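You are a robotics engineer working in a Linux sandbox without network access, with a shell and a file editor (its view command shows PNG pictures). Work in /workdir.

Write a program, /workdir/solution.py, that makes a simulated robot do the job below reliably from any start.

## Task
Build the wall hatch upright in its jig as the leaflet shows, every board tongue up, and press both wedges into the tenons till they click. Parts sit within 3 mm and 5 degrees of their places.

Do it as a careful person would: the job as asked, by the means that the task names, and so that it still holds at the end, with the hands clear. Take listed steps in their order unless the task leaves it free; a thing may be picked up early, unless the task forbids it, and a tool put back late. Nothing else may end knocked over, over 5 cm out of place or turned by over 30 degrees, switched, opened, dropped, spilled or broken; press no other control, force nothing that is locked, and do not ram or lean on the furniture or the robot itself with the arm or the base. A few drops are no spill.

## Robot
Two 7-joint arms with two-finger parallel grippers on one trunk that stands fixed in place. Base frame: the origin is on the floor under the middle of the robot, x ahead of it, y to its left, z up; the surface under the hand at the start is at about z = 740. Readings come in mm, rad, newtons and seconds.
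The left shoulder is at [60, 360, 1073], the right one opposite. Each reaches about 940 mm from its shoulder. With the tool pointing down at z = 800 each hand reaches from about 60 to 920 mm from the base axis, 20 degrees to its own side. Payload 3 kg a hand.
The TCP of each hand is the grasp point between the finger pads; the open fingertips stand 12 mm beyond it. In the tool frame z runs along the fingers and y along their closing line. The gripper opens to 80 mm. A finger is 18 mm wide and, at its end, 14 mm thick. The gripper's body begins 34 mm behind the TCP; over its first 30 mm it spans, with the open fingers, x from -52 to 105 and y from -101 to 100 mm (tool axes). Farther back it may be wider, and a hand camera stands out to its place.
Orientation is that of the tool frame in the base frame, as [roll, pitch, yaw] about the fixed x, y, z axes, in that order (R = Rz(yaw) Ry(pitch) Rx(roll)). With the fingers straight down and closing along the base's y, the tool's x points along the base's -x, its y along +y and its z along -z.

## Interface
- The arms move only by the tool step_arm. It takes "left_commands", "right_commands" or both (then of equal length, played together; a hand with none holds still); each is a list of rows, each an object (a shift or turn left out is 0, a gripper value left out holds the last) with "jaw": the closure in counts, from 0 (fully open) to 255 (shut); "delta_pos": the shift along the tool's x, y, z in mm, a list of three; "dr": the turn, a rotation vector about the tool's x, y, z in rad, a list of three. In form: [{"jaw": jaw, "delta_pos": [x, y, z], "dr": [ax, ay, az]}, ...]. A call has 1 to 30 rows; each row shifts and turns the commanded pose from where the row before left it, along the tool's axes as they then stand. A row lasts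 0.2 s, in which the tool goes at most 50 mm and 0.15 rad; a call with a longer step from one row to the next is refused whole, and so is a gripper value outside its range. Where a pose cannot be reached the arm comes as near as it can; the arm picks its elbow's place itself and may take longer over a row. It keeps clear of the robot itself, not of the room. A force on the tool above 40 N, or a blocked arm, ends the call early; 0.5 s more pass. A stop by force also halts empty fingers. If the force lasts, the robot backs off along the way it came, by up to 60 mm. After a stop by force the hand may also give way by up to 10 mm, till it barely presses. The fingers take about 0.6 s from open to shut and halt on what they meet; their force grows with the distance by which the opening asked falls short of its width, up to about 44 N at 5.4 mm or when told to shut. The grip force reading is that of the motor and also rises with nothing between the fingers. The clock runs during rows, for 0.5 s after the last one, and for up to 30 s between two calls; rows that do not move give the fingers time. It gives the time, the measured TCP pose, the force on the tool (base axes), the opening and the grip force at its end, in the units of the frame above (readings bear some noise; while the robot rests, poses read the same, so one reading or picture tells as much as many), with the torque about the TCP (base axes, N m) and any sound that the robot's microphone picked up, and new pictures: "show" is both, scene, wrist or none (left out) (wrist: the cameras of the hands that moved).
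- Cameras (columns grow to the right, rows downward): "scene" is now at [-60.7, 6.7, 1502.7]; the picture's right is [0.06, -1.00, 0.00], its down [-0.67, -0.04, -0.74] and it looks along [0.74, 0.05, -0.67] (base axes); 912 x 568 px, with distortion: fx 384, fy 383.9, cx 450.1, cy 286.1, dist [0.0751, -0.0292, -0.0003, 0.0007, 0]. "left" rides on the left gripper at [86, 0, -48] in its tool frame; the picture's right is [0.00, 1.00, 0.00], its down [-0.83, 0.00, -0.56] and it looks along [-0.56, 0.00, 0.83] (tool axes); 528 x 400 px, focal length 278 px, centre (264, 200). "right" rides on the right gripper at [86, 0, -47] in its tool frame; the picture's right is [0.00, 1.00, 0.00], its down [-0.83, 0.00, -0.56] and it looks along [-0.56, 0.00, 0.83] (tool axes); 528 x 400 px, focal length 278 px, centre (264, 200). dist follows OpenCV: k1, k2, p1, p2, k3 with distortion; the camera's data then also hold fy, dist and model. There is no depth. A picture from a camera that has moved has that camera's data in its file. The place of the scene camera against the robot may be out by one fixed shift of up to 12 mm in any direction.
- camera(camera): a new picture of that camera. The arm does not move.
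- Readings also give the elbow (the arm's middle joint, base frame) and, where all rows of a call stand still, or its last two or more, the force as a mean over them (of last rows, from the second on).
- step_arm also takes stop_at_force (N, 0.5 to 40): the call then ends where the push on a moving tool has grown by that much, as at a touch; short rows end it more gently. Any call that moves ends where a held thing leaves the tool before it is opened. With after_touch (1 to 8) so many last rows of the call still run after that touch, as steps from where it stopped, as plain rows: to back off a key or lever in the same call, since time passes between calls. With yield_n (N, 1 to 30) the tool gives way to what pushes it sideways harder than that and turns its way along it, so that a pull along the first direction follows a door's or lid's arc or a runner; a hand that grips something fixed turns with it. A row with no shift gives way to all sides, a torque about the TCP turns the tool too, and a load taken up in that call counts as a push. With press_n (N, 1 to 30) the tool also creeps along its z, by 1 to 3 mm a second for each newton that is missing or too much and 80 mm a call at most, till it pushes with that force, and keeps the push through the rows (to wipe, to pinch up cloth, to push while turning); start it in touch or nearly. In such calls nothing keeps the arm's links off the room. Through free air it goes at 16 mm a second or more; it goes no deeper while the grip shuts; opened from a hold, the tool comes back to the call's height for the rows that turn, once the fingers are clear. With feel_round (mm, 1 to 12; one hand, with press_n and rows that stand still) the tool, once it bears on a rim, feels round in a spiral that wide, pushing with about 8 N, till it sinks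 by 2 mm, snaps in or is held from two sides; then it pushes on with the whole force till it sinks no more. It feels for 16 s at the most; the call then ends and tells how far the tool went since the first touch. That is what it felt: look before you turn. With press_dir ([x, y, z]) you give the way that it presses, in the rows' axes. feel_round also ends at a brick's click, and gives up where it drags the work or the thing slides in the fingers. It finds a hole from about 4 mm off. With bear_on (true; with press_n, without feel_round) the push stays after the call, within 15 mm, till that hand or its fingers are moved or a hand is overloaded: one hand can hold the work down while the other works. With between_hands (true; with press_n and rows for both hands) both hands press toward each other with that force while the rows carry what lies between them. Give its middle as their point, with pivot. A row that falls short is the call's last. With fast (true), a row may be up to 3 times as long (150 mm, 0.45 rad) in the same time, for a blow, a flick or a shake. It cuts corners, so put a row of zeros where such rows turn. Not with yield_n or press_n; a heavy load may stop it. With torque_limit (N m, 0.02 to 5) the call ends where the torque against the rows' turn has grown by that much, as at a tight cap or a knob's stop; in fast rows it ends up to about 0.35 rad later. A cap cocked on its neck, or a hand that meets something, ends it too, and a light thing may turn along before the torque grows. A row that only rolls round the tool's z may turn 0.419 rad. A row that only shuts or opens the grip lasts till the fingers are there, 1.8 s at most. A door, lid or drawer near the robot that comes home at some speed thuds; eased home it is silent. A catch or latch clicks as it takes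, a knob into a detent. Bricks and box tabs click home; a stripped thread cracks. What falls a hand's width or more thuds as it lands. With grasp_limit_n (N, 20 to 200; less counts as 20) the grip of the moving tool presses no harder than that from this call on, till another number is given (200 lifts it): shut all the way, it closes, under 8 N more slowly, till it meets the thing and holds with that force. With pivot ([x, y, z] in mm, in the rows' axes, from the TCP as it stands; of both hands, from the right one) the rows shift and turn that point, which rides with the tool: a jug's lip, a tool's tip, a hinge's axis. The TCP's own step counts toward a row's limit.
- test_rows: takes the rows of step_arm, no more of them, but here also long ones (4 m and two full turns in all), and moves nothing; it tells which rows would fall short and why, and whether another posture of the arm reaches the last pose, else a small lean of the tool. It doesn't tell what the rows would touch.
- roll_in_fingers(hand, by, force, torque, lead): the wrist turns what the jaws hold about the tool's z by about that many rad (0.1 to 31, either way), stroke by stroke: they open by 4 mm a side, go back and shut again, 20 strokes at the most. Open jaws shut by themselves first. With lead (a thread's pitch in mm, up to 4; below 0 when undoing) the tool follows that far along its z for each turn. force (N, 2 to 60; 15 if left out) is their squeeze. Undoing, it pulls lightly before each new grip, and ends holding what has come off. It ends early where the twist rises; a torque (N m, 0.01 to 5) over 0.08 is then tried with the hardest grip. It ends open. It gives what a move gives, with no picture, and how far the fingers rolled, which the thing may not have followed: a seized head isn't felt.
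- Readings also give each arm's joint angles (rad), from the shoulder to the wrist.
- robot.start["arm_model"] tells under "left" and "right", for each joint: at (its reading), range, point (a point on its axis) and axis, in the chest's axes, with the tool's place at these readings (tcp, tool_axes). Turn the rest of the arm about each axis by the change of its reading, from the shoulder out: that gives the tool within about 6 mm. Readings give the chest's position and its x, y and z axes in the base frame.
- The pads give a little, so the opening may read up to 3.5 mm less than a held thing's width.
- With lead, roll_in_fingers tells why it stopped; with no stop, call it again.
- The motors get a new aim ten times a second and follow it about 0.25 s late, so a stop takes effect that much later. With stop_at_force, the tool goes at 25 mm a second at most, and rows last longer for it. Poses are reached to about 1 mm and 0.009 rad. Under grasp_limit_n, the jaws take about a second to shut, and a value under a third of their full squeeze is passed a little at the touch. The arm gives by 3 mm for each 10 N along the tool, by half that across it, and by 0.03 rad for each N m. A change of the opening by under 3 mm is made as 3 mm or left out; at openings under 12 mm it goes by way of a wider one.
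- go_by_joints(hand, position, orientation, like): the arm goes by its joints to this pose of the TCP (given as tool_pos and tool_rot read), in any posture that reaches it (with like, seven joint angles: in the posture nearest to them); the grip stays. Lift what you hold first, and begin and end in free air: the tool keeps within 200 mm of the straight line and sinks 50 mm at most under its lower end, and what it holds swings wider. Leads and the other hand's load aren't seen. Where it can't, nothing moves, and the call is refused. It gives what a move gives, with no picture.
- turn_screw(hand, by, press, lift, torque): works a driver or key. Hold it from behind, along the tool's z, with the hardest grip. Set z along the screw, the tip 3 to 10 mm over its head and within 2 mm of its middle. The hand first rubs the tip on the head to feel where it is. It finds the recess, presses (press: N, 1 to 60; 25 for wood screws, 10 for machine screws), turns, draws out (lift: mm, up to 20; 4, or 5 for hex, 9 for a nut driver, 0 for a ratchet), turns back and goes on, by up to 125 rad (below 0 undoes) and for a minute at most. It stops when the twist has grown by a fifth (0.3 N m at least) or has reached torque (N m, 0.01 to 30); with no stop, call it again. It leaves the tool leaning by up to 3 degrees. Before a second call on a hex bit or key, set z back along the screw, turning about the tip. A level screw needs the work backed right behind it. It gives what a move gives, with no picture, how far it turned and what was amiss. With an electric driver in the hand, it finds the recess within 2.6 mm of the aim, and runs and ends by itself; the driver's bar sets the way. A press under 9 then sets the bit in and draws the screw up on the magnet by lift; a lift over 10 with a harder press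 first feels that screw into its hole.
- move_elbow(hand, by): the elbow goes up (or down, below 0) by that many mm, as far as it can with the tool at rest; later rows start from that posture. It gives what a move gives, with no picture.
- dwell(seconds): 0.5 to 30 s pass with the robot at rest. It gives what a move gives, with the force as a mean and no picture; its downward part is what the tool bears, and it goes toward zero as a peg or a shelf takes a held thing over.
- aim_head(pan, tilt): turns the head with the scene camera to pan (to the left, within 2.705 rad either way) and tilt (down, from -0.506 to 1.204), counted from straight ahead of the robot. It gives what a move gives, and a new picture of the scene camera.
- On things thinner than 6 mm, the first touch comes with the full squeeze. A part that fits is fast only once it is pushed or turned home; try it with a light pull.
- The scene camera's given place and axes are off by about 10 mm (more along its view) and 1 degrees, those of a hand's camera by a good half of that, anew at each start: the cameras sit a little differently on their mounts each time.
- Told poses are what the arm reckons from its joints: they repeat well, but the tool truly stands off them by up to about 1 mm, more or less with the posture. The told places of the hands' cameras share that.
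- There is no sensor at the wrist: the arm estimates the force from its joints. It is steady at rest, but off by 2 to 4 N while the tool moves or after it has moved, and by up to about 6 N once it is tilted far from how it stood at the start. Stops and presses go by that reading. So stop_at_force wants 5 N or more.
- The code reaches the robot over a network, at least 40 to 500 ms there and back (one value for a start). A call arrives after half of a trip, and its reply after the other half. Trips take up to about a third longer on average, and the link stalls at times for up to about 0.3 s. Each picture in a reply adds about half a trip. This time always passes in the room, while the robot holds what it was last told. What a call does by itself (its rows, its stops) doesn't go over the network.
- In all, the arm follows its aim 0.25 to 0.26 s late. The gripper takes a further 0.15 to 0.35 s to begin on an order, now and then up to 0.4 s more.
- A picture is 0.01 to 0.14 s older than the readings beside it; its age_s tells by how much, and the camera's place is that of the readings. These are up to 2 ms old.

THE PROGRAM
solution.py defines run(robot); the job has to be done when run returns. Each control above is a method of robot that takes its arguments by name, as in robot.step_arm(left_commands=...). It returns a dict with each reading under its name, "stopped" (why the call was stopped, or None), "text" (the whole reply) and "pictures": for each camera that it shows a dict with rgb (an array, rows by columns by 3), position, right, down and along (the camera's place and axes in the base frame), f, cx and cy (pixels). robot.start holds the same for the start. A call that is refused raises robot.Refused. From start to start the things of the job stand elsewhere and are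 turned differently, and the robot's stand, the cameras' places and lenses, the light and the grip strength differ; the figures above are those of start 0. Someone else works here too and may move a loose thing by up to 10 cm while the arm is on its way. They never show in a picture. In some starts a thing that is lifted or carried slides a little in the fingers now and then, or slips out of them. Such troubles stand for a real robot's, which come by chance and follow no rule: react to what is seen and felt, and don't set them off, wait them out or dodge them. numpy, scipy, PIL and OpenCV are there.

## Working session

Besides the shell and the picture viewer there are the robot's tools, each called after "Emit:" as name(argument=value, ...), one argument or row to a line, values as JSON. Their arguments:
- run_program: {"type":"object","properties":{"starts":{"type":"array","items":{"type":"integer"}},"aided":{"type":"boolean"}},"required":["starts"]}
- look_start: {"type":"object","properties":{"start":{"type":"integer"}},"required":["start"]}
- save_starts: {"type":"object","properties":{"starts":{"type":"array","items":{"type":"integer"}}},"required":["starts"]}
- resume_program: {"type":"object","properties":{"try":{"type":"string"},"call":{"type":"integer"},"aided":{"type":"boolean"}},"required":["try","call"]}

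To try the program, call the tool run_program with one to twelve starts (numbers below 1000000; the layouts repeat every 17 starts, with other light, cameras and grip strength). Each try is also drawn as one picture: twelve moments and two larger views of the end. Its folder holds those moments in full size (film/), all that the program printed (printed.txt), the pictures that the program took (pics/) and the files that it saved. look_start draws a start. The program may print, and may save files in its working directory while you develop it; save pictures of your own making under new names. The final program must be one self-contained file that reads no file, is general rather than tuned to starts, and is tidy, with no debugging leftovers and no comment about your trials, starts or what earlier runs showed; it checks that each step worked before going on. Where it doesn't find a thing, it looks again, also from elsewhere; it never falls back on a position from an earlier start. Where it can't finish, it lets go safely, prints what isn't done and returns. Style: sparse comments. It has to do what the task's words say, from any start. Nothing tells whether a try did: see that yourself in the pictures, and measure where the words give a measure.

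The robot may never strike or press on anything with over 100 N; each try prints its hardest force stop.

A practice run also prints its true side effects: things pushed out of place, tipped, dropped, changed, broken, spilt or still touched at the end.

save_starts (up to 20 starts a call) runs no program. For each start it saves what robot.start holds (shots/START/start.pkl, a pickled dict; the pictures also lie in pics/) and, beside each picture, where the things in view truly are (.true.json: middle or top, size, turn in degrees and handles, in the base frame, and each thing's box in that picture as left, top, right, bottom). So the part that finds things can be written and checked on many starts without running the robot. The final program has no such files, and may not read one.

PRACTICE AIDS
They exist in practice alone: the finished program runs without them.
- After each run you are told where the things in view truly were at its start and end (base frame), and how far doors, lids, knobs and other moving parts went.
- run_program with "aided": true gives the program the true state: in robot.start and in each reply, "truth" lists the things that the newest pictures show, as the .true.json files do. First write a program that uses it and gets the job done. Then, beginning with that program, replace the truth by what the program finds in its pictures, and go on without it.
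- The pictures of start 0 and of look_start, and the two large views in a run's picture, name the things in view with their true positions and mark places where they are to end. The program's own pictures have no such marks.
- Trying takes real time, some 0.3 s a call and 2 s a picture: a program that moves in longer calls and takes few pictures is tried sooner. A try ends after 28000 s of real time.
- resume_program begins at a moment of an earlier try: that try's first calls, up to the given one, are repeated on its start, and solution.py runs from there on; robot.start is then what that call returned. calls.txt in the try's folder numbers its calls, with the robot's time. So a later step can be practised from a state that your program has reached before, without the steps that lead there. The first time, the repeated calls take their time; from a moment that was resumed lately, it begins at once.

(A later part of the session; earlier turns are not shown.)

```bash
cd /workdir && cat src/d_fit.py src/e_find.py
```

```text
# ---------------------------------------------------------------- fitting shapes to pictures

CONTRASTS = np.float32([[0.33, 1.5, 0], [0.33, -1.5, 0.7], [0.33, 0, -0.7]])


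Outline = collections.namedtuple('Outline', 'points pixels normals pixels_per_mm lengthwise rim')


class View:
    """One picture and the camera's pose for it."""

    def __init__(self, picture, pose, blockers, bench_tint=0.0):
        self.pose, self.blockers, self.rgb, self.bench_tint = pose, blockers, picture['rgb'], bench_tint
        self.focal, self.centre = picture['f'], np.array([picture['cx'], picture['cy']]) - 0.5
        self.size = np.array(self.rgb.shape[1::-1])

    def smooth(self):
        return cv2.GaussianBlur(self.rgb.astype(np.float32), (0, 0), 0.6) + 20

    def tints(self):
        return -np.diff(np.log(cv2.GaussianBlur(self.smooth, (0, 0), 0.8)))

    def tints_at(self, points):
        """The tints, against the bench's, where some points lie in the picture, and which of them lie in it."""
        pixels, shown = self.project(points)
        return self.tints[tuple(np.int32(pixels.clip(0, self.size - 1) + 0.5).T[::-1])] - self.bench_tint, shown

    def project(self, points):
        seen = carry(inv(self.pose), points)
        pixels = seen[..., :2] / np.maximum(seen[..., 2:], 1) * self.focal + self.centre
        return pixels, (seen[..., 2] > 12) & (abs(pixels - self.size / 2) < self.size / 2 - 3).all(-1)

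    def shows(self, points, boxes):
        return self.project(points)[1] & ~hidden(self.pose[:3, 3], points, np.concatenate([self.blockers, boxes]))

    def rays(self, pixels):
        return np.append((pixels - self.centre) / self.focal, np.ones_like(pixels[..., :1]), -1) @ self.pose[:3, :3].T

    def outline(self, thing, others, spacing=5.0):
        """The edge points of a thing that this view should show, so many pixels apart."""
        kind, eye = thing.kind, self.pose[:3, 3]
        points = carry(thing.pose, kind.points)
        pixels, shown = self.project(points)
        steps = self.project(points + EDGE_STEP * kind.tangents @ thing.pose[:3, :3].T)[0] - pixels
        n = np.nonzero(shown & (np.diff(np.cumsum(norm(steps, axis=1) * shown) // spacing, prepend=0) > 0))[0]
        toward = unit(carry(inv(thing.pose), eye) - kind.points[n])
        n = n[~kind.contains(kind.points[n, None] + toward[:, None] * np.geomspace(0.3, 200, 22)[:, None]).any(1)]
        blockers = np.concatenate([self.blockers, boxes_of(t for t in others if t is not thing)])
        for nearer, margin in ((2, 0), (10, MARGIN)):
            n = n[~hidden(eye, points[n] + nearer * unit(eye - points[n]), grown(blockers, margin))]
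        normals, depths = unit(steps[n, ::-1] * [1, -1]), (points[n] - eye) @ self.pose[:3, 2]
        slopes = np.column_stack([normals * self.focal, -(normals * (pixels[n] - self.centre)).sum(1)]) / depths[:, None]
        rim = (kind.faces[n] @ carry(inv(thing.pose), eye) < (kind.faces[n] @ kind.points[n, :, None])[..., 0]).any(1)
        return Outline(points[n], pixels[n], normals, slopes @ self.pose[:3, :3].T, abs(kind.tangents[n] @ kind.length) > 0.9, rim)

    def edges_near(self, pixels, normals, reach):
        """Offsets along the normals and strengths of the few clearest edges."""
        offsets = np.arange(-2 * reach - 2, 2 * reach + 3) / 2
        across = pixels[:, None] + offsets[:, None] * normals[:, None]
        profiles = sum(sample(self.smooth, across + k * normals[:, None, ::-1] * [1, -1]) for k in (-3, -1.5, 0, 1.5, 3))
        slope = norm((profiles[:, 2:] - profiles[:, :-2]) / cv2.blur(profiles, (13, 1))[:, 1:-1] @ CONTRASTS, axis=2)
        before, here, after = slope[:, :-2], slope[:, 1:-1], slope[:, 2:]
        places = offsets[2:-2] + 0.25 * (after - before) / np.maximum(2 * here - before - after, 1e-6)
        strengths = edge_strength(here) * ((here > before) & (here >= after))
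        best = np.argsort(-strengths, axis=1)[:, :2 + reach // 4]
        return np.take_along_axis(places.clip(-99, 99), best, 1), np.take_along_axis(strengths, best, 1)


def matches(tints, colour):
    return (abs(tints - colour[0]) < colour[1]).all(-1)


def sample(image, pixels):
    return cv2.remap(image, pixels.astype(np.float32), None, cv2.INTER_LINEAR, borderMode=cv2.BORDER_REPLICATE)


def edge_strength(slope):
    excess = np.maximum(slope - 0.012, 0)
    return excess / (excess + 0.05)


class Doubt:
    """An unknown move shared by some things or views: its spread in mm and degrees, in a frame for each."""

    def __init__(self, spread, *owners):
        self.spread = np.append(np.broadcast_to(spread[0], 3), np.radians(np.broadcast_to(spread[1], 3)))
        self.frames = dict(owners)


MISS, HIT, BLUR = 0.35, 5.0, 0.7
MARGIN, SHAPE_ERROR, TRUST = 1.5, 0.3, 0.15


def agreement(moves, places, strengths, blur):
    """How likely each edge found in the picture is the expected one, and the gaps to them."""
    gaps = places - moves[..., None]
    return HIT * BLUR / blur * strengths * np.exp(-0.5 * (gaps / blur) ** 2), gaps


def settle(J, places, strengths, sharpest, at, tries):
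    """The best values of the unknowns, in units of their spreads, where J tells how they move the edges from at."""
    J, places, strengths, sharpest = (v.astype(np.float32) for v in (J, places, strengths, sharpest[:, None]))
    reach = np.float32(abs(places[strengths > 0]).max(initial=1))
    wide = sharpest + np.minimum(norm(J, axis=1), reach / 2)[:, None] / 4

    def merit(z, blur, rows=slice(None)):
        odds = agreement((z - at).astype(np.float32) @ J[rows].T, places[rows], strengths[rows], blur[rows])[0]
        return np.log(MISS + odds.sum(-1)).mean(-1) * len(J) * TRUST / 2 - 0.5 * (z ** 2).sum(-1)

    z = at[None]
    if tries > 1:
        drawn = RANDOM.normal(size=(60 * tries, len(at))) * RANDOM.uniform(0.2, 1.3, (60 * tries, 1))
        z = np.vstack([at, drawn[np.argsort(-merit(drawn, wide, slice(0, None, 1 + len(J) // 250)))[:tries]]])
    for share in np.linspace(1, -0.4, 14).clip(0):
        blur = sharpest * (wide / sharpest) ** np.float32(share)
        odds, gaps = agreement((z - at).astype(np.float32) @ J.T, places, strengths, blur)
        weights = odds / (MISS + odds.sum(-1, keepdims=True)) * TRUST / blur ** 2
        normal = (J.T * weights.sum(-1)[:, None]) @ J + np.eye(len(at))
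        z = z + np.linalg.solve(normal, ((weights * gaps).sum(-1) @ J - z)[..., None])[..., 0]
    return z[merit(z, sharpest).argmax()]


def motion(points, owner, doubts):
    """How points that ride with an owner move for each unknown: (points, 3, unknowns)."""
    moves = np.zeros((len(points), 3, len(doubts), 6))
    for i, doubt in enumerate(doubts):
        if owner in doubt.frames:
            axes, origin = doubt.frames[owner][:3, :3], doubt.frames[owner][:3, 3]
            moves[:, :, i, :3], moves[:, :, i, 3:] = axes, np.cross(axes.T, (points - origin)[:, None]).swapaxes(1, 2)
            moves[:, :, i] *= doubt.spread
    return moves.reshape(len(points), 3, 6 * len(doubts))


def sensitivity(view, thing, line, doubts):
    """How many pixels each point of an outline moves for each unknown."""
    return (line.pixels_per_mm[:, None] @ (motion(line.points, thing, doubts) - motion(line.points, view, doubts)))[:, 0]


def wobble(view):
    """Doubt about where the arm held the camera."""
    return Doubt((0.8, 0.15), (view, view.pose))


def information(view, things, doubts, others):
    """What a picture from there should tell about the unknowns."""
    doubts = doubts + [wobble(view)]
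    H = np.diag([0.0] * 6 * (len(doubts) - 1) + [1.0] * 6)
    for thing in things:
        line = view.outline(thing, others, 10)
        J = sensitivity(view, thing, line, doubts) / np.hypot(1.2, 0.6 * norm(line.pixels_per_mm, axis=1))[:, None]
        H += (J.T * np.where(line.rim, 1, 0.3)) @ J
    return H[:-6, :-6] - H[:-6, -6:] @ inv(H[-6:, -6:]) @ H[-6:, :-6]


def fit(views, things, doubts, others, tries=24):
    """Moves things and views within their doubts, so that the things' edges fall on those in the pictures."""
    before = {owner: owner.pose for doubt in doubts for owner in doubt.frames}
    z = np.zeros(6 * len(doubts))
    for reach in (36, 6, 3):
        lines = [(view, thing, view.outline(thing, {*things, *others}, 9 if reach > 6 else 5)) for view in views for thing in things]
        lines = [row for row in lines if len(row[2].points)]
        if not lines:
            return
        J = np.concatenate([sensitivity(*row, doubts) for row in lines])
        near = int(min(reach, 3 + 2.5 * np.percentile(norm(J, axis=1), 90)))
        places, strengths = map(np.concatenate, zip(*(view.edges_near(line.pixels, line.normals, near) for view, _, line in lines)))
        blur = np.concatenate([np.hypot(BLUR, SHAPE_ERROR * norm(line.pixels_per_mm, axis=1)) for _, _, line in lines])
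        z = settle(J, places, strengths, blur, z, tries if reach > 6 else 1)
        for owner, pose in before.items():
            owner.pose = pose
        for doubt, values in zip(doubts, z.reshape(-1, 6)):
            for owner, F in doubt.frames.items():
                owner.pose = F @ twist(values * doubt.spread) @ inv(F) @ owner.pose


class Evidence(collections.namedtuple('Evidence', 'odds long_edges short_edges colour')):
    @property
    def merit(self):
        return self.odds * np.nan_to_num([self.long_edges, self.short_edges], nan=0.5).sum()

    @property
    def speaks_against(self):
        return self.long_edges < 0.33 or self.short_edges < 0.22 or self.colour < (0.3 if self.long_edges > 0.55 else 0.75)

    @property
    def convinces(self):
        return self.odds > 10 and not self.speaks_against

    def proves(self, kind):
        """Whether it is enough for a part that was not known to be there."""
        return self.convinces and self.odds > 40 + kind.size.max() / 2 and self.long_edges > 0.42 and self.colour > 0.8

    @property
    def refutes(self):
        return self.long_edges < 0.25 or self.colour < 0.5 and self.long_edges < 0.5


def evidence(views, thing, others):
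    """The log odds that the pictures show a thing, and the shares of its edges and colour that show (nan: out of sight)."""
    odds, long_edges, short_edges, colour = 0.0, [], [], []
    body, taken = carry(thing.pose, thing.kind.inside), boxes_of(t for t in others if t is not thing)
    for view in views:
        line = view.outline(thing, others)
        line = Outline(*(column[depth_in(line.points, taken) < -1.5] for column in line))
        if len(line.points):
            places, strengths = view.edges_near(line.pixels, line.normals, 3)
            odds += np.log(MISS + agreement(np.zeros(len(places)), places, strengths, BLUR)[0].sum(1)).sum()
            hits = (strengths * np.exp(-0.5 * places ** 2)).max(1)
            long_edges.extend(hits[line.lengthwise & line.rim])
            short_edges.extend(hits[~line.lengthwise & line.rim])
            colour.extend(matches(view.tints_at(body[view.shows(body, taken)])[0], thing.kind.colour))
    return Evidence(odds, *(np.mean(shares) if len(shares) > 7 else np.nan for shares in (long_edges, short_edges, colour)))


# ---------------------------------------------------------------- finding things

BINS = 12
OUTLOOKS = unit(RANDOM.normal(size=(300, 3)))


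@functools.lru_cache(24)
def edge_strengths(view):
    """How clear an edge is near each pixel, for each direction."""
    logs = np.log(view.smooth) @ CONTRASTS
    gx, gy = cv2.Sobel(logs, -1, 1, 0, scale=1 / 8), cv2.Sobel(logs, -1, 0, 1, scale=1 / 8)
    y, x = np.mgrid[-5:6, -5:6]
    maps = []
    for angle in np.arange(BINS) * np.pi / BINS:
        c, s = np.float32([np.cos(angle), np.sin(angle)])
        along, across = x * c + y * s, y * c - x * s
        streak = np.exp(-along ** 2 / 14 - across ** 2 / 0.4)
        a, b = (cv2.filter2D(g, -1, streak / streak.sum()) for g in (gx, gy))
        slope, crosswise = (np.sqrt(g ** 2 @ np.ones(3, np.float32)) for g in (b * c - a * s, a * c + b * s))
        ridge = slope >= cv2.dilate(slope, np.uint8((abs(along) < 0.6) & (abs(across) < 1.5)))
        maps.append(cv2.GaussianBlur(cv2.dilate(edge_strength(slope - 1.5 * crosswise) * ridge, np.ones((3, 3))), (0, 0), 0.7))
    return np.uint8(np.array(maps) * 255)


class Clues:
    """The edges of one colour that a picture shows beside the known things."""

    def __init__(self, view, colour, known):
        self.view, eye = view, view.pose[:3, 3]
        rows, columns = np.mgrid[1:view.size[1]:3, 1:view.size[0]:3]
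        far = eye + 1000 * view.rays(np.stack([columns, rows], -1).reshape(-1, 2))
        free = np.uint8(~hidden(eye, far, view.blockers)).reshape(rows.shape)
        free = cv2.resize(free, view.size, interpolation=cv2.INTER_NEAREST)
        for thing in known:
            free[tuple(np.int32(view.outline(thing, known, 1).pixels + 0.5).T[::-1])] = 0
        free = cv2.erode(free, np.ones((5, 5)))
        coloured = cv2.dilate(cv2.medianBlur(np.uint8(matches(view.tints - view.bench_tint, colour)), 3), np.ones((7, 7)))
        odds = np.int8(50 * np.log(MISS + np.linspace(0, 3, 256)))
        self.odds = np.pad(odds[edge_strengths(view) * coloured] * np.int8(free), ((0, 0), (1, 1), (1, 1)))
        grey = np.uint8(np.clip(110 * np.log(view.smooth[..., 1] / 27), 0, 255))
        ends = cv2.createLineSegmentDetector().detect(grey)[0]
        ends = np.zeros((0, 2, 2)) if ends is None else ends.reshape(-1, 2, 2)
        useful = sample(free * coloured, np.linspace(ends[:, 0], ends[:, 1], 9)).mean(0) > 0.4 if len(ends) else False
        self.segments = unit(view.rays(ends[useful & (norm(ends[:, 0] - ends[:, 1], axis=1) > 15)]))
        self.planes = unit(np.cross(self.segments[:, 0], self.segments[:, 1]))

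    def look_up(self, poses, points, tangents):
        """The log odds of edges at some points, for each of many poses."""
        view = self.view
        lens = np.array([[view.focal, 0, view.centre[0] + 1.5], [0, view.focal, view.centre[1] + 1.5], [0, 0, 1]])
        P = np.float32(lens @ (inv(view.pose) @ poses)[:, :3]).swapaxes(0, 1)
        (u, v, w), (du, dv, dw) = P[..., :3] @ np.float32(points.T) + P[..., 3:], P[..., :3] @ np.float32(tangents.T)
        u, v = u / w.clip(1), v / w.clip(1)
        bins = np.int32(np.arctan2(dv - v * dw, du - u * dw) * (BINS / np.pi) + BINS + 0.5) % BINS
        return self.odds[bins, np.int32(v.clip(0, view.size[1] + 1)), np.int32(u.clip(0, view.size[0] + 1))] / np.float32(50)


@functools.cache
def sketch(kind):
    """A few of a kind's edge points, with the short edges well represented, and how well each shows from each side."""

    def showing(n, ways):
        facing = (kind.faces[n] @ ways.T > 0).all(1).T
        return ~kind.contains(kind.points[n, None] + ways[:, None, None] * np.geomspace(0.3, 200, 14)[:, None]).any(2) * (1 - 0.7 * facing)

    lengthwise = abs(kind.tangents @ kind.length) > 0.9
    weights = showing(slice(None), OUTLOOKS[:30]).mean(0) ** 2 * np.where(lengthwise, 2 / lengthwise.sum(), 1 / (~lengthwise).sum())
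    n = np.searchsorted(np.cumsum(weights), (np.arange(160) + 0.5) / 160 * weights.sum())
    return kind.points[n], kind.tangents[n], np.float32(showing(n, OUTLOOKS))


def likeness(clues, kind, poses):
    points, tangents, showing = sketch(kind)
    total = np.zeros(len(poses))
    for clue, n in itertools.product(clues, np.array_split(np.arange(len(poses)), 1 + len(poses) // 1000)):
        toward = ((clue.view.pose[:3, 3] - poses[n, :3, 3])[:, None] @ poses[n, :3, :3])[:, 0] - kind.middle
        total[n] += (clue.look_up(poses[n], points, tangents) * showing[(toward @ OUTLOOKS.T).argmax(1)]).sum(1)
    return total


def straight_edges(clues, region, longest):
    """Frames, z along the edge, on the straight edges that several pictures show within a box."""
    lines = [np.zeros((0, 2, 3))]
    for a, b in itertools.permutations(clues, 2):
        i, j = np.nonzero(abs(a.planes @ b.planes.T) < 0.985)
        eye, other_eye, planes = a.view.pose[:3, 3], b.view.pose[:3, 3], b.planes[j, None]
        ends = eye + (planes @ (other_eye - eye) / ((a.segments[i] * planes).sum(2) + 1e-9))[..., None] * a.segments[i]
        sides = (np.cross(b.segments[j], (ends.mean(1) - other_eye)[:, None]) * planes).sum(2)
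        lengths = norm(ends[:, 0] - ends[:, 1], axis=1)
        lines.append(ends[(sides[:, 0] > 0) & (sides[:, 1] < 0) & (depth_in(ends, [region]) > 0).all(1)
                          & (lengths > 0.1 * longest + 10) & (lengths < longest + 8)])
    lines = np.concatenate(lines)
    middles, ways = lines.mean(1), lines[:, 1] - lines[:, 0]
    stretched = np.zeros((len(lines), 4, 4))
    stretched[:, :3, 2], stretched[:, :3, 3], stretched[:, 3, 3] = ways, middles, 1
    merit = sum(clue.look_up(stretched, np.linspace(-Z, Z, 16) * 0.55, np.tile(Z, (16, 1))).mean(1) for clue in clues)
    merit, ways, found = merit * norm(ways, axis=1) ** 0.5, unit(ways), []
    while len(found) < 120 and merit.max(initial=0) > 0:
        i = merit.argmax()
        found.append(aimed(middles[i], ways[i], np.cross(Z + 1e-3, ways[i])))
        merit[(norm(np.cross(lines - middles[i], ways[i]), axis=2).max(1) < 2) & (norm(middles - middles[i], axis=1) < longest / 2)] = 0
    return np.reshape(found, (-1, 4, 4))


def along_edges(kind, lines):
    """Poses that lay one of the kind's long edges on one of the lines."""
    across = np.cross(X, kind.length)
    corners = [aimed(carry(kind.hull[0], a * X + b * across), c * kind.length, X)
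               for a in (1, -1) for b in (1, -1) for c in (1, -1)[:3 - len(kind.flips)]]
    rolls = np.array([turn(Z, roll) for roll in range(0, 360, 15)])
    return (lines[:, None, None] @ rolls[:, None] @ inv(corners)).reshape(-1, 4, 4)


def leeway(kind, mm):
    """Spreads of shift and turn, in the part's axes, that move its edges by about so much."""
    return mm, np.degrees(mm / np.where(kind.length, 20, kind.size.max() / 2))


def shaken(kind, poses, mm, count=50):
    """Each pose and some others near it."""
    draws = RANDOM.normal(size=(2, len(poses), count, 3)) * np.linspace(0, 1.3, count)[:, None]
    shifts, turns = (draw * spread for draw, spread in zip(draws, leeway(kind, mm)))
    moves = np.tile(np.eye(4), (len(poses), count, 1, 1))
    moves[..., :3, 3] = shifts
    moves[..., :3, :3] = Rotation.from_rotvec(turns.reshape(-1, 3), degrees=True).as_matrix().reshape(-1, count, 3, 3)
    return poses[:, None] @ frame(kind.middle) @ moves @ frame(-kind.middle)


def best_guesses(clues, kind, poses, ground=None, count=4):
    """Thins out and improves rough poses of a kind down to a few; with ground, to those that rest on these boxes."""

    def best_of(choices, keep):
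        flat = choices.reshape(-1, 4, 4)
        merit = np.full(len(flat), -np.inf)
        n = slice(None) if ground is None else abs(clearance(flat[:, None] @ kind.hull[:1], ground, 20.0) - 1.5) < 7.5
        merit[n] = likeness(clues, kind, flat[n])
        merit = merit.reshape(choices.shape[:2])
        poses, merit, kept = choices[np.arange(len(choices)), merit.argmax(1)], merit.max(1), []
        marks = (poses @ kind.hull[0])[:, :3] @ [[1, -1, 1], [1, -1, -1], [1, -1, 1], [1, 1, 1]]
        while len(kept) < keep and merit.max() > -np.inf:
            kept.append(merit.argmax())
            merit[norm(marks - marks[kept[-1]], axis=1).max(1) < 5] = -np.inf
        return poses[kept]

    slides = np.array([frame(kind.length * d) for d in np.arange(-40, 41) * kind.size.max() / 90])
    poses = best_of(poses[:, None], 25 * count) if len(poses) else poses
    for mm, keep in ((1.8, 6), (1.2, 3), (0.7, 1)):
        if len(poses):
            poses = best_of(poses[:, None] @ slides, 2 * keep * count)
            poses = best_of(shaken(kind, poses, mm), keep * count)
    return poses


def refit(views, thing, others, mm=1.5):
    fit(views, [thing], [Doubt(leeway(thing.kind, mm), (thing, thing.pose @ frame(thing.kind.middle)))], others, tries=6)


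def gap_between(thing, pose):
    """How far a thing's corners are from where they would be at another pose."""
    corners = carry(thing.kind.hull[0], CORNERS)
    return min(norm(carry(thing.pose @ flip, corners) - carry(pose, corners), axis=1).max() for flip in thing.kind.flips)


def identify(views, guess, kinds, others):
    """The best reading of a guess: as any look-alike kind, either way round."""
    readings = []
    for kind, half_turn in itertools.product(kinds, [np.eye(4)] + [turn(axis, 180) for axis in (X, Y, Z)]):
        if kind.colour == guess.kind.colour and sorted(kind.size)[:2] == sorted(guess.kind.size)[:2]:
            thing = Thing(kind, guess.pose @ guess.kind.core @ half_turn @ inv(kind.core))
            if not any(t.kind is kind and gap_between(t, thing.pose) < 5 for t in readings):
                readings.append(thing)
    for thing in readings:
        refit(views, thing, others)
    return max(readings, key=lambda thing: evidence(views, thing, others).merit)


def levelled(thing):
    """Takes out a slight roll about the long axis, which the pictures tell poorly."""
    core = thing.pose @ thing.kind.core
    roll = (np.degrees(np.arctan2(core[2, 1], core[2, 0])) + 45) % 90 - 45
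    if abs(roll) < 7 and abs(core[2, 2]) < 0.5:
        thing.pose = core @ turn(Z, roll) @ inv(thing.kind.core)
    return thing


def find_part(views, kinds, known, bench, region):
    """The likeliest part of one of the kinds in the pictures, besides the known things."""
    ground, guesses = [bench, *grown(boxes_of(known), -2)], []
    for colour in {kind.colour for kind in kinds}:
        clues = [Clues(view, colour, known) for view in views]
        for kind in (kind for kind in kinds if kind.colour == colour):
            seeds = along_edges(kind, straight_edges(clues, region, kind.size.max()))
            guesses += [Thing(kind, pose) for pose in best_guesses(clues, kind, seeds, ground)]
    for guess in guesses:
        refit(views, guess, known)
    verdicts = {guess: evidence(views, guess, known) for guess in guesses}
    for guess in sorted(guesses, key=lambda guess: -verdicts[guess].odds):
        if verdicts[guess].colour > 0.7 and verdicts[guess].odds > 0:
            thing = identify(views, guess, kinds, known)
            if evidence(views, thing, known).proves(thing.kind):
                return levelled(thing)
    return None


CELL, REACH = 4, 950


def bench_grid(height):
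    return np.stack([*np.mgrid[400:1250:CELL, -800:800:CELL], np.full((213, 400), height)], -1)


def from_above(views, colour, height):
    """For each cell of a level grid over the bench, how many views show the colour there, and how many show the cell."""
    grid = bench_grid(height)
    coloured, shown = np.zeros((2, *grid.shape[:2]), np.float32)
    for view in views:
        tints, inside = view.tints_at(grid.reshape(-1, 3))
        coloured += (inside & matches(tints, colour)).reshape(shown.shape)
        shown += inside.reshape(shown.shape)
    return coloured, shown


def bench_tint(view, table):
    tints, shown = view.tints_at(bench_grid(table)[50:150, 75:-75].reshape(-1, 3))
    return view.bench_tint + np.median(tints[shown], 0) if shown.any() else view.bench_tint


def find_fixture(views, kind, known, table):
    """A rough pose for a green fixture, by its footprint."""
    grid, foot = bench_grid(table + 14), carry(kind.hull[0], -Z)[2]
    green, shown = from_above(views, GREEN, table + 14)
    green = green / shown.clip(1) * (depth_in(grid - Z * 10, boxes_of(known)) < -25)
    green *= grid[..., 0] < REACH
    offsets = np.stack([*np.mgrid[-50:51, -50:51] * CELL, np.full((101, 101), foot + 4)], -1)
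    best, pose = 0, None
    for yaw in range(-88, 90, 4):
        depth = depth_in(carry(turn(Z, -yaw), offsets), kind.hull[:3] @ np.diag([1, 1, 100, 1]))
        template = (depth > 0) - 0.5 * ((depth < -8) & (depth > -25))
        score = cv2.filter2D(np.float32(green), -1, template / (depth > 0).sum(), borderType=cv2.BORDER_CONSTANT)
        if score.max() > best:
            x, y, _ = grid.reshape(-1, 3)[score.argmax()]
            best, pose = score.max(), shift(x, y, table - foot) @ turn(Z, yaw)
    return Thing(kind, pose) if best > 0.2 else None
```

```bash
cd /workdir && cat src/f_plan.py src/g_move.py
```

```text
# ---------------------------------------------------------------- planning

HOVER, SLACK, SPARE_REACH, HANDOVER_COST = 55, 9, 45, 4.0
TILTS = (0, 7, 11, 15, -12, 22, -24, 33)


def line(A, B, spacing=16):
    """Poses from just after A to B, which differ by a shift."""
    n = int(1 + norm(B[:3, 3] - A[:3, 3]) / spacing)
    return [A + (B - A) * (i + 1) / n for i in range(n)]


def swept(boxes, distance):
    """The tool's boxes, stretched over a move back along its axis."""
    half = abs(boxes[..., :3, :3]).sum(-1) + Z * distance / 2
    result = np.zeros_like(boxes)
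    result[..., [0, 1, 2], [0, 1, 2]], result[..., 3] = half, boxes[..., 3] - np.append(Z * distance / 2, 0)
    return result


def hands_for(widths):
    shapes = {w: hand_boxes(w + SLACK) for w in set(widths)}
    return np.array([shapes[w] for w in widths])


def tilted(tools, degrees):
    """Tool poses tipped out of the closing plane, so that the wrist comes nearer to the robot."""
    axes = unit(np.cross(tools[..., :3, 1], Z))
    axes *= np.where(axes[..., 1:2] > 0, -1, 1)
    result = tools.copy()
    result[..., :3, :3] = Rotation.from_rotvec(axes * degrees, degrees=True).as_matrix() @ tools[..., :3, :3]
    return result


def way_out(tools, rise):
    """Where the open hand goes from a placed part: up, or back if it came from the side."""
    result = tools.copy()
    result[..., :3, 3] += np.where(tools[..., 2, 2, None] < -0.6, Z * rise, -45 * tools[..., :3, 2])
    return result


def top_spots(part, points):
    """Where verticals through some points within a part come out on top."""
    return points + Z * (depth_in(points[:, None] + np.arange(300)[:, None] * Z, part.boxes) > 0).sum(1)[:, None]


def dragged(part, share, way):
    """The poses that a part goes through when it is drawn along by a point, at a share of its length from the middle."""
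    held, steps = part.middle + share * part.span, np.linspace(0, 1, 2 + int(norm(way) / 8))
    start = np.arctan2(np.cross(way, share * part.span) @ Z, way @ part.span * share) if share else 0
    swings = 2 * np.arctan(np.tan(start / 2) * np.exp(-steps * norm(way) / norm(part.span))) - start
    moves = np.tile(np.eye(4), (len(steps), 1, 1))
    moves[:, :3, :3], moves[:, :3, 3] = Rotation.from_rotvec(np.outer(swings, Z)).as_matrix(), held + np.outer(steps, way)
    return moves @ frame(-held) @ part.pose


class Seat:
    """A place in the hatch. The part goes from a staging point to above its place, then down by depth."""

    def __init__(self, name, kind, place, depth, supports, staging=(0, 0, 14), falls=(0,)):
        self.name, self.kind, self.place, self.depth, self.supports = name, kind, place, depth, supports
        self.staging, self.falls, self.misfits = np.array(staging), falls, 0

    def path(self, flip, fall):
        goal = self.place() @ flip
        above = shift(0, 0, self.depth + 4) @ goal
        staging = shift(*self.staging) @ above
        return np.array([staging] + line(staging, above) + line(above, shift(0, 0, fall) @ goal))

    def home(self, part):
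        return min((self.place() @ flip for flip in self.kind.flips), key=lambda pose: norm(pose - part.pose))

    def heights(self, part):
        """How far the part's marks stand above their places."""
        return (carry(part.pose, self.kind.marks) - carry(self.home(part), self.kind.marks))[:, 2]

    def holds(self, part):
        """Whether the part is in the seat, if only part way down."""
        heights = self.heights(part)
        gap = gap_between(part, shift(0, 0, heights.mean()) @ self.place())
        return gap < 8 + min(np.ptp(heights) / 2, 10) and -8 < heights.min() and heights.max() < self.depth - 2


class Planner:
    """Finds grips, postures and free ways among the things on the bench."""

    def __init__(self, robot):
        self.arms = left, right = Arm(robot, 'left'), Arm(robot, 'right')
        left.other, right.other = right, left
        self.things, self.placed, self.setbacks = [], {}, 0
        self.table, self.front, self.sides = 740.0, 600.0, (-400, 400)
        self.unexplored, self.searching = [box((REACH, 1400), 900, (self.table, self.table + 280))], True

    @property
    def bench(self):
        return box((-400, 1400), 900, (0, self.table))

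    def missing(self):
        return PARTS - collections.Counter(t.kind for t in self.things)

    def loose(self, *kinds):
        taken = [*self.placed.values(), *(arm.load for arm in self.arms)]
        return [t for t in self.things if t.kind in (kinds or PARTS) and t not in taken]

    def obstacles(self, *but):
        room = [self.bench, box(80, 80, (0, 1700)), box((1160, 1400), 900, (0, 2000)), *self.unexplored]
        if self.searching:
            room.append(box((self.front - 40, 1400), 900, (0, self.table + 60)))
        return np.concatenate([room, boxes_of(t for t in self.things if t not in but)])

    def rate(self, arm, paths, on_tool, fixed, least=1.0, ample=7.0):
        """Cost and starting posture for each straight tool path (n, m, 4, 4); infinite where it can't be done."""
        costs, starts = np.full(len(paths), np.inf), np.zeros((len(paths), 7))
        on_tool = np.broadcast_to(on_tool, (len(paths), *on_tool.shape[-3:]))
        n = np.nonzero(arm.spare_reach(paths).min(1) > 0)[0]
        room = np.full(len(paths), ample)
        for step in paths.swapaxes(0, 1)[::-1]:
            if len(n):
                room[n] = np.minimum(room[n], clearance(step[n, None] @ on_tool[n], fixed, ample))
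                n = n[room[n] > least]
        if not len(n):
            return costs, starts
        first, good = arm.postures(paths[n, 0])
        n, first = np.repeat(n, good.shape[1])[good.ravel()], first[good]
        q, strain, room = first, arm.strain(first), room[n]
        for step in paths.swapaxes(0, 1):
            if len(n):
                q, good = arm.solve(step[n], q, 4)
                room = np.minimum(room, clearance(arm.boxes(q, HAND[:0]), fixed, ample))
                strain = np.maximum(strain, arm.strain(q))
                n, first, q, strain, room = (v[good & (room > least)] for v in (n, first, q, strain, room))
        whim = RANDOM.uniform(0, 0.4 * min(self.setbacks, 5), len(paths))
        total = strain + (1 - room / ample) + 0.02 * norm(first - arm.q, axis=1) + whim[n]
        order = np.argsort(-total)
        costs[n[order]], starts[n[order]] = total[order], first[order]
        return costs, starts

    def lift_for(self, part):
        """How far a part has to rise to come free."""
        lifts = np.arange(HOVER, 280, 20)
        gaps = clearance(np.array([shift(0, 0, lift - 10) @ part.boxes for lift in lifts]), self.obstacles(part))
        return lifts[(gaps > -2).argmax()]

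    def rate_picks(self, arm, part, tilt, least=1.0):
        kind, lift = part.kind, self.lift_for(part)
        tools = tilted(part.pose @ kind.grips, tilt)
        bites = kind.widths / 2 * abs(np.sin(np.radians(tilt))) <= np.maximum(kind.depths - 7, 0)
        n = np.nonzero(bites & (tools[:, 2, 2] < -0.55))[0]
        paths = np.stack([shift(0, 0, h) @ tools[n] for h in np.linspace(lift, 0, 2 + lift // 20)], 1)
        costs, starts = np.full(len(tools), np.inf), np.zeros((len(tools), 7))
        if len(n):
            hands = hands_for(kind.widths[n] + abs(tilt) / 2)
            costs[n], starts[n] = self.rate(arm, paths, hands, self.obstacles(part), least)
        return costs, starts

    def rate_placings(self, arm, part, seat, grips, widths):
        """For each grip the best way to the seat: cost, starting posture and (flip, fall)."""
        ways, results = list(itertools.product(part.kind.flips, seat.falls)), []
        for flip, fall in ways:
            paths = seat.path(flip, fall) @ grips[:, None]
            if not fall:
                paths = np.concatenate([paths, way_out(paths[:, -1:], 0)], 1)
            costs, starts = self.rate(arm, paths, hands_for(widths), self.obstacles(part))
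            results.append((costs + fall / 40, starts))
        costs, starts = (np.array(v) for v in zip(*results))
        best = costs.argmin(0)
        return costs.min(0), starts[best, np.arange(len(grips))], [ways[i] for i in best]

    @staticmethod
    def room_beside(kind, grip, width):
        """Cost of each of a kind's grips for its nearness to a hand that already holds the part."""
        gap = clearance(kind.grips[:, None] @ swept(hands_for(kind.widths), HOVER),
                        grip @ swept(hand_boxes(width + SLACK), HOVER), 25.0)
        return np.where(gap > 6, 1 - gap / 25, np.inf)

    def costs_to_go(self, seats, part):
        """Yields what each grip of each arm costs from there on, allowing one more handover each time."""
        kind = part.kind
        costs = {arm: kind.costs + np.min([self.rate_placings(arm, part, seat, kind.grips, kind.widths)[0]
                                           for seat in seats], 0) for arm in self.arms}
        for _ in range(3):
            yield costs
            before, costs = costs, dict(costs)
            for arm in self.arms:
                takers = before[arm.other]
                for i in np.argsort(takers + RANDOM.exponential(0.7, len(takers)))[:12]:
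                    if np.isfinite(takers[i]):
                        beside = self.room_beside(kind, kind.grips[i], kind.widths[i])
                        costs[arm] = np.minimum(costs[arm], kind.costs + beside + takers[i] + HANDOVER_COST)

    def plan_pick(self, parts, seats, least=1.0):
        """The best of (part, arm, number of the grip, tilt, posture above it), if there is any."""
        stages = itertools.tee(self.costs_to_go(seats, parts[0]), len(TILTS))
        for tilt, costs_to_go in zip(TILTS, stages):
            picks = {(part, arm): self.rate_picks(arm, part, tilt, least) for part in parts for arm in self.arms}
            if all(np.isinf(costs).all() for costs, _ in picks.values()):
                continue
            for to_go in costs_to_go:
                part, arm = min(picks, key=lambda k: (picks[k][0] + to_go[k[1]]).min())
                costs = picks[part, arm][0] + to_go[arm]
                if np.isfinite(costs.min()):
                    return part, arm, costs.argmin(), tilt, picks[part, arm][1][costs.argmin()]
        return None

    def plan_press(self, part, points, way, headings=360):
        """How shut fingertips can come down at a part and go on by way: (arm, posture, path), if they can.

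        They come down over one of the points, the earlier the better.
        """
        spots, options = top_spots(part, points), []
        ranks, yaws, leans, offsets = (RANDOM.choice(values, 1200) for values in
                                       (len(points), headings, both((0, 10, 20, 30, 38, 45)), (0, 0, 0, 4, 8, 12, 15)))
        edges = 9 * np.clip(leans / 20, -1, 1) - np.where(leans < 0, -offsets, offsets) * (abs(leans) < 15)
        tools = np.array([frame(spots[rank]) @ turn(Z, yaw) @ turn(Y, 180 + lean) @ shift(edge, 0, -12)
                          for rank, yaw, lean, edge in zip(ranks, yaws, leans, edges.clip(-9, 9))])
        moves = [Z * HOVER, Z * 20, *np.linspace(0 * way, way, 2 + int(norm(way) / 25)), way + Z * 30]
        paths = np.stack([frame(move) @ tools for move in moves], 1)
        for arm in self.arms:
            costs, starts = self.rate(arm, paths, hand_boxes(0), self.obstacles(part))
            costs += 0.7 * ranks + abs(leans) / 25 + offsets / 5
            options.append((costs.min(), arm, starts[costs.argmin()], paths[costs.argmin()]))
        cost, *best = min(options, key=lambda option: option[0])
        return best if np.isfinite(cost) else None

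    def plan_push(self, part, way):
        """The same for fingertips that get behind a part."""
        corners, ahead = carry(part.boxes[0], CORNERS), unit(way)
        spot = part.middle - ahead * (((part.middle - corners) @ ahead).max() + 17)
        spot[2] = max(corners[:, 2].min(), self.table) + 2.5
        return self.plan_press(part, spot[None], way + 6 * ahead, np.degrees(np.arctan2(way[1], way[0])) + np.arange(4) * 90)

    def hardship(self, part, to_go):
        """About how many mm of reach and room the easiest of the useful grips on a part lacks."""
        tools, lack = part.pose @ part.kind.grips, np.inf
        for arm in self.arms:
            lack = np.minimum(lack, np.where(np.isfinite(to_go[arm]), np.maximum(SPARE_REACH - arm.spare_reach(tools), 0), np.inf))
        n = np.nonzero(tools[:, 2, 2] < -0.55)[0]
        if len(n):
            room = clearance(tools[n, None] @ hands_for(part.kind.widths[n]), self.obstacles(part), 4.0)
            lack[n] += 4 * (4 - room)
        return lack[n].min(initial=200)

    def drags(self, part, count):
        """Yields some level moves that a part is free to make, as (share, way, pose after it)."""
        fixed, raised = self.obstacles(part), grown(part.kind.hull[:1], -min(3, part.kind.size.min() / 4))
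        tight = min(clearance(shift(0, 0, 2) @ part.pose @ raised, fixed), 0)
        for _ in range(count):
            heading = (X, Y, unit(part.span * [1, 1, 0]))[RANDOM.integers(3)]
            angle = RANDOM.choice([0, 180, RANDOM.uniform(0, 360)])
            share = 0 if part.kind is WEDGE else RANDOM.choice([0, 0, 0.4, -0.4])
            way = carry(turn(Z, angle), heading) * RANDOM.uniform(20, 280)
            poses = dragged(part, share, way)
            x, y, _ = (poses @ part.kind.hull[0])[:, :3, 3].T
            free = clearance(shift(0, 0, 2) @ poses[:, None] @ raised, fixed, 0.0) > tight - 0.5
            free[1:] &= ((x > self.front + 10) & (self.sides[0] < y) & (y < self.sides[1]))[1:]
            last = np.cumprod(free).sum() - 1
            if last > 1:
                yield share, way * last / (len(poses) - 1), poses[last]

    def plan_nudge(self, parts, seats):
        """A move of one of the parts, or of a neighbour, that leads toward a grip on one.

        Gives the part, its pose afterwards, the fingertips' plan and whether they bear on its top.
        """
        *_, to_go = self.costs_to_go(seats, parts[0])

        def rated(moved, count):
            for share, way, pose in list(self.drags(moved, count)):
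                with moved.imagined_at(pose):
                    left = min(self.hardship(part, to_go) for part in parts)
                cost = left * (1 - norm(way) / 1200) + norm(way) / 30 + 15 * (moved not in parts)
                yield [cost + RANDOM.uniform(0, 3 * self.setbacks), moved, share, way, pose]

        near = [t for t in self.loose() if clearance(t.boxes, boxes_of(parts)) < 30]
        options = [option for thing in near for option in rated(thing, 240 // len(near))]
        for option in sorted(options, key=lambda option: -norm(option[3]) * RANDOM.random())[:20]:
            with option[1].imagined_at(option[4]):
                option[0] = min([option[0]] + [cost + 20 for cost, *_ in rated(option[1], 25)])
        options.sort(key=lambda option: option[0])
        for _, part, share, way, pose in options[:60]:
            if part.kind is WEDGE and (press := self.plan_push(part, way)):
                return part, pose, press, False
        for _, part, share, way, pose in options[:30]:
            asides = np.array([-unit(way), X * 0, -2 * X]) * np.median(part.kind.size) / 6
            if press := self.plan_press(part, part.middle + share * part.span + asides, way):
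                return part, pose, press, True
        return None

    def plan_handover(self, giver, seats):
        """The part's pose in the air, the number of the taker's grip, and both arms' postures."""
        part, kind, taker = giver.load, giver.load.kind, giver.other
        beside, fixed = self.room_beside(kind, giver.grip, giver.width), self.obstacles(part)
        poses = np.tile(np.eye(4), (1500, 1, 1))
        poses[:, :3, :3] = Rotation.random(len(poses), RANDOM).as_matrix()
        middles = RANDOM.uniform([self.front + 20, -90, self.table + 130], [self.front + 110, 90, self.table + 300], (len(poses), 3))
        poses[:, :3, 3] = middles - poses[:, :3, :3] @ kind.middle
        poses = poses[clearance(poses[:, None] @ kind.hull, fixed) > 30]
        backs = np.array([shift(0, 0, -d) for d in np.linspace(0, HOVER, 3)])
        poses = poses[(poses @ giver.grip)[:, 2, 2] < 0.2]
        giving, q_giver = self.rate(giver, (poses @ giver.grip)[:, None] @ backs, hand_boxes(giver.width), fixed, 15, 30)
        giving += (poses @ kind.hull[0])[:, :3, 3] @ [-1 / 80, 0, 1 / 150]
        for to_go in self.costs_to_go(seats, part):
            costs = to_go[taker] + beside
            for i in np.argsort(costs)[:min(6, np.isfinite(costs).sum())]:
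                taking, q_taker = self.rate(taker, (poses @ kind.grips[i])[:, None] @ backs[::-1], hand_boxes(60), fixed, 15, 30)
                total = giving + taking
                for n in np.argsort(total)[:min(10, np.isfinite(total).sum())]:
                    if clearance(taker.boxes(q_taker[n], HAND), giver.boxes(q_giver[n], HAND)) > 25:
                        return poses[n], i, q_giver[n], q_taker[n]
        raise Trouble(f'no way to pass the {kind.name} to the other hand')

    def plan_rest(self, arm):
        """A tool pose that lays the load on a free spot of the bench, and the posture above it."""
        fixed = self.obstacles(arm.load)
        draws = RANDOM.uniform([self.front + 50, self.sides[0], 0, -60], [REACH - 80, self.sides[1], 360, 60], (1500, 4))
        tools = np.array([shift(x, y) @ turn(Z, yaw) @ turn(Y, 180 + lean) for x, y, yaw, lean in draws])
        boxes = tools[:, None] @ arm.on_tool
        tools[:, 2, 3] += self.table + 3 - (boxes[..., 2, 3] - abs(boxes[..., 2, :3]).sum(-1)).min(1)
        loads = tools[:, None] @ inv(arm.grip) @ arm.load.kind.hull
        paths = np.stack([shift(0, 0, HOVER) @ tools, tools], 1)
        costs, starts = self.rate(arm, paths, hand_boxes(arm.width + SLACK), fixed)
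        costs += loads[:, 0, 2, 3] / 5 + 50 * np.exp(-clearance(loads, fixed[1:]).clip(0) / 10)
        if np.isinf(costs.min()):
            raise Trouble(f'no place to put the {arm.load.kind.name} down')
        return tools[costs.argmin()], starts[costs.argmin()]

    def plan_route(self, arm, goal):
        """Postures from here to the goal, with free straight ways in joint space between them."""
        fixed, on_tool = np.concatenate([self.obstacles(arm.load), arm.other.body]), arm.on_tool
        ends = np.array([arm.q, goal])

        def room(q):
            gap = clearance(arm.boxes(q, on_tool), fixed, 25.0)
            if arm.load:
                middle = arm.reach(q) @ inv(arm.grip) @ np.append(arm.load.kind.middle, 1)
                gap = np.minimum(gap, middle[:, 0] - self.front + 25)
            return gap

        def length(a, b):
            return norm((a - b) * [1, 1, 0.7, 0.7, 0.4, 0.4, 0.2], axis=-1)

        def free(a, b):
            a, b = np.broadcast_arrays(a, b)
            n, steps = np.arange(len(a)), int(4 + 45 * length(a, b).max(initial=0))
            for shares in np.array_split(RANDOM.permutation(steps + 1) / steps, 6):
                q = a[n, None] + shares[:, None] * (b - a)[n, None]
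                needed = np.minimum(22, (tight + 35 * length(q[:, :, None], ends)).min(2))
                n = n[(room(q.reshape(-1, 7)).reshape(needed.shape) > needed).all(1)]
            return n

        def stride(a, b):
            return length(a, b) + norm((arm.reach(a) - arm.reach(b))[..., :3, 3], axis=-1) / 200

        tight = np.minimum(room(ends), 14) - 1.5
        if len(free(ends[:1], ends[1:])):
            return ends
        for spread in (0.15, 0.25, 0.4, 0.6, 0.3, 0.8):
            blend = np.clip(RANDOM.uniform(-0.4, 1.4, (240, 1)), 0, 1)
            vias = arm.q + blend * (goal - arm.q) + spread * RANDOM.uniform(0.3, 1, (240, 1)) * RANDOM.normal(size=(240, 7))
            vias = np.clip(vias, arm.low + 0.1, arm.high - 0.1)
            vias = vias[room(vias) > 22]
            first, last = vias[free(arm.q, vias)], vias[free(goal, vias)]
            total = stride(arm.q, first)[:, None] + stride(first[:, None], last) + stride(last, goal)
            a, b = np.repeat(first, len(last), 0), np.tile(last, (len(first), 1))
            for batch in np.array_split(np.argsort(total.ravel() + 0.2 * (a != b).any(1))[:600], 10):
                for i in batch[free(a[batch], b[batch])]:
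                    return np.array([arm.q, a[i], b[i], goal])
        return None


class Mover(Planner):
    """Carries out planned moves."""

    def travel(self, arm, q, pose):
        self.make_room(arm, q)
        route = self.plan_route(arm, q)
        if route is None and not arm.other.load:
            self.park(arm.other)
            route = self.plan_route(arm, q)
        if route is None:
            raise Trouble(f'no free way for the {arm.name} arm')
        stops = []
        for a, b in itertools.pairwise(route):
            stops += list(np.linspace(a, b, 1 + int(np.ceil((abs(b - a) * [1, 1, 1, 1, 0.6, 0.6, 0.4]).max() / 0.8)))[1:])
        for stop in stops[:-1]:
            arm.swing(stop, arm.reach(stop))
        arm.swing(q, pose)

    def make_room(self, arm, q):
        if not arm.other.load and clearance(arm.boxes(q, arm.on_tool), arm.other.body, 60) < 35:
            self.park(arm.other)

    def park(self, arm):
        pose = aimed((self.front - 110, 430 * arm.side, self.table + 330), -Z, Y)
        if norm(arm.pose - pose) > 5:
            costs, starts = self.rate(arm, pose[None, None], arm.on_tool, self.obstacles(arm.load))
            if np.isfinite(costs[0]) and self.plan_route(arm, starts[0]) is not None:
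                self.travel(arm, starts[0], pose)

    def viewpoints(self, arm, target, outlooks, keep_clear=HAND[:0]):
        """The reachable ones of some camera poses, as (cost, posture, tool pose).

        An outlook is (distance, swing, rise, roll); the swing counts from the robot's side of the target toward the arm's.
        """
        tools = []
        for distance, swing, rise, roll in outlooks:
            way = carry(turn(Z, -swing * arm.side) @ turn(Y, rise), -X)
            tools.append(aimed(target + distance * way, -way, -Z) @ turn(Z, roll) @ inv(arm.mount))
        fixed = np.concatenate([self.obstacles(), keep_clear])
        costs, starts = self.rate(arm, np.array(tools)[:, None], hand_boxes(80), fixed, 20, 40)
        return [option for option in zip(costs, starts, tools) if np.isfinite(option[0])]

    def post(self, arm, options):
        """Takes an empty hand to the best viewpoint that there is a way to; tells whether it got there."""
        for _, q, tool in sorted(options, key=lambda option: option[0])[:3]:
            try:
                if q is not None:
                    self.travel(arm, q, tool)
                    if arm.width < 75:
                        arm.jaws(80)
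                return True
            except Lost:
                raise
            except Trouble:
                continue
        return False
```

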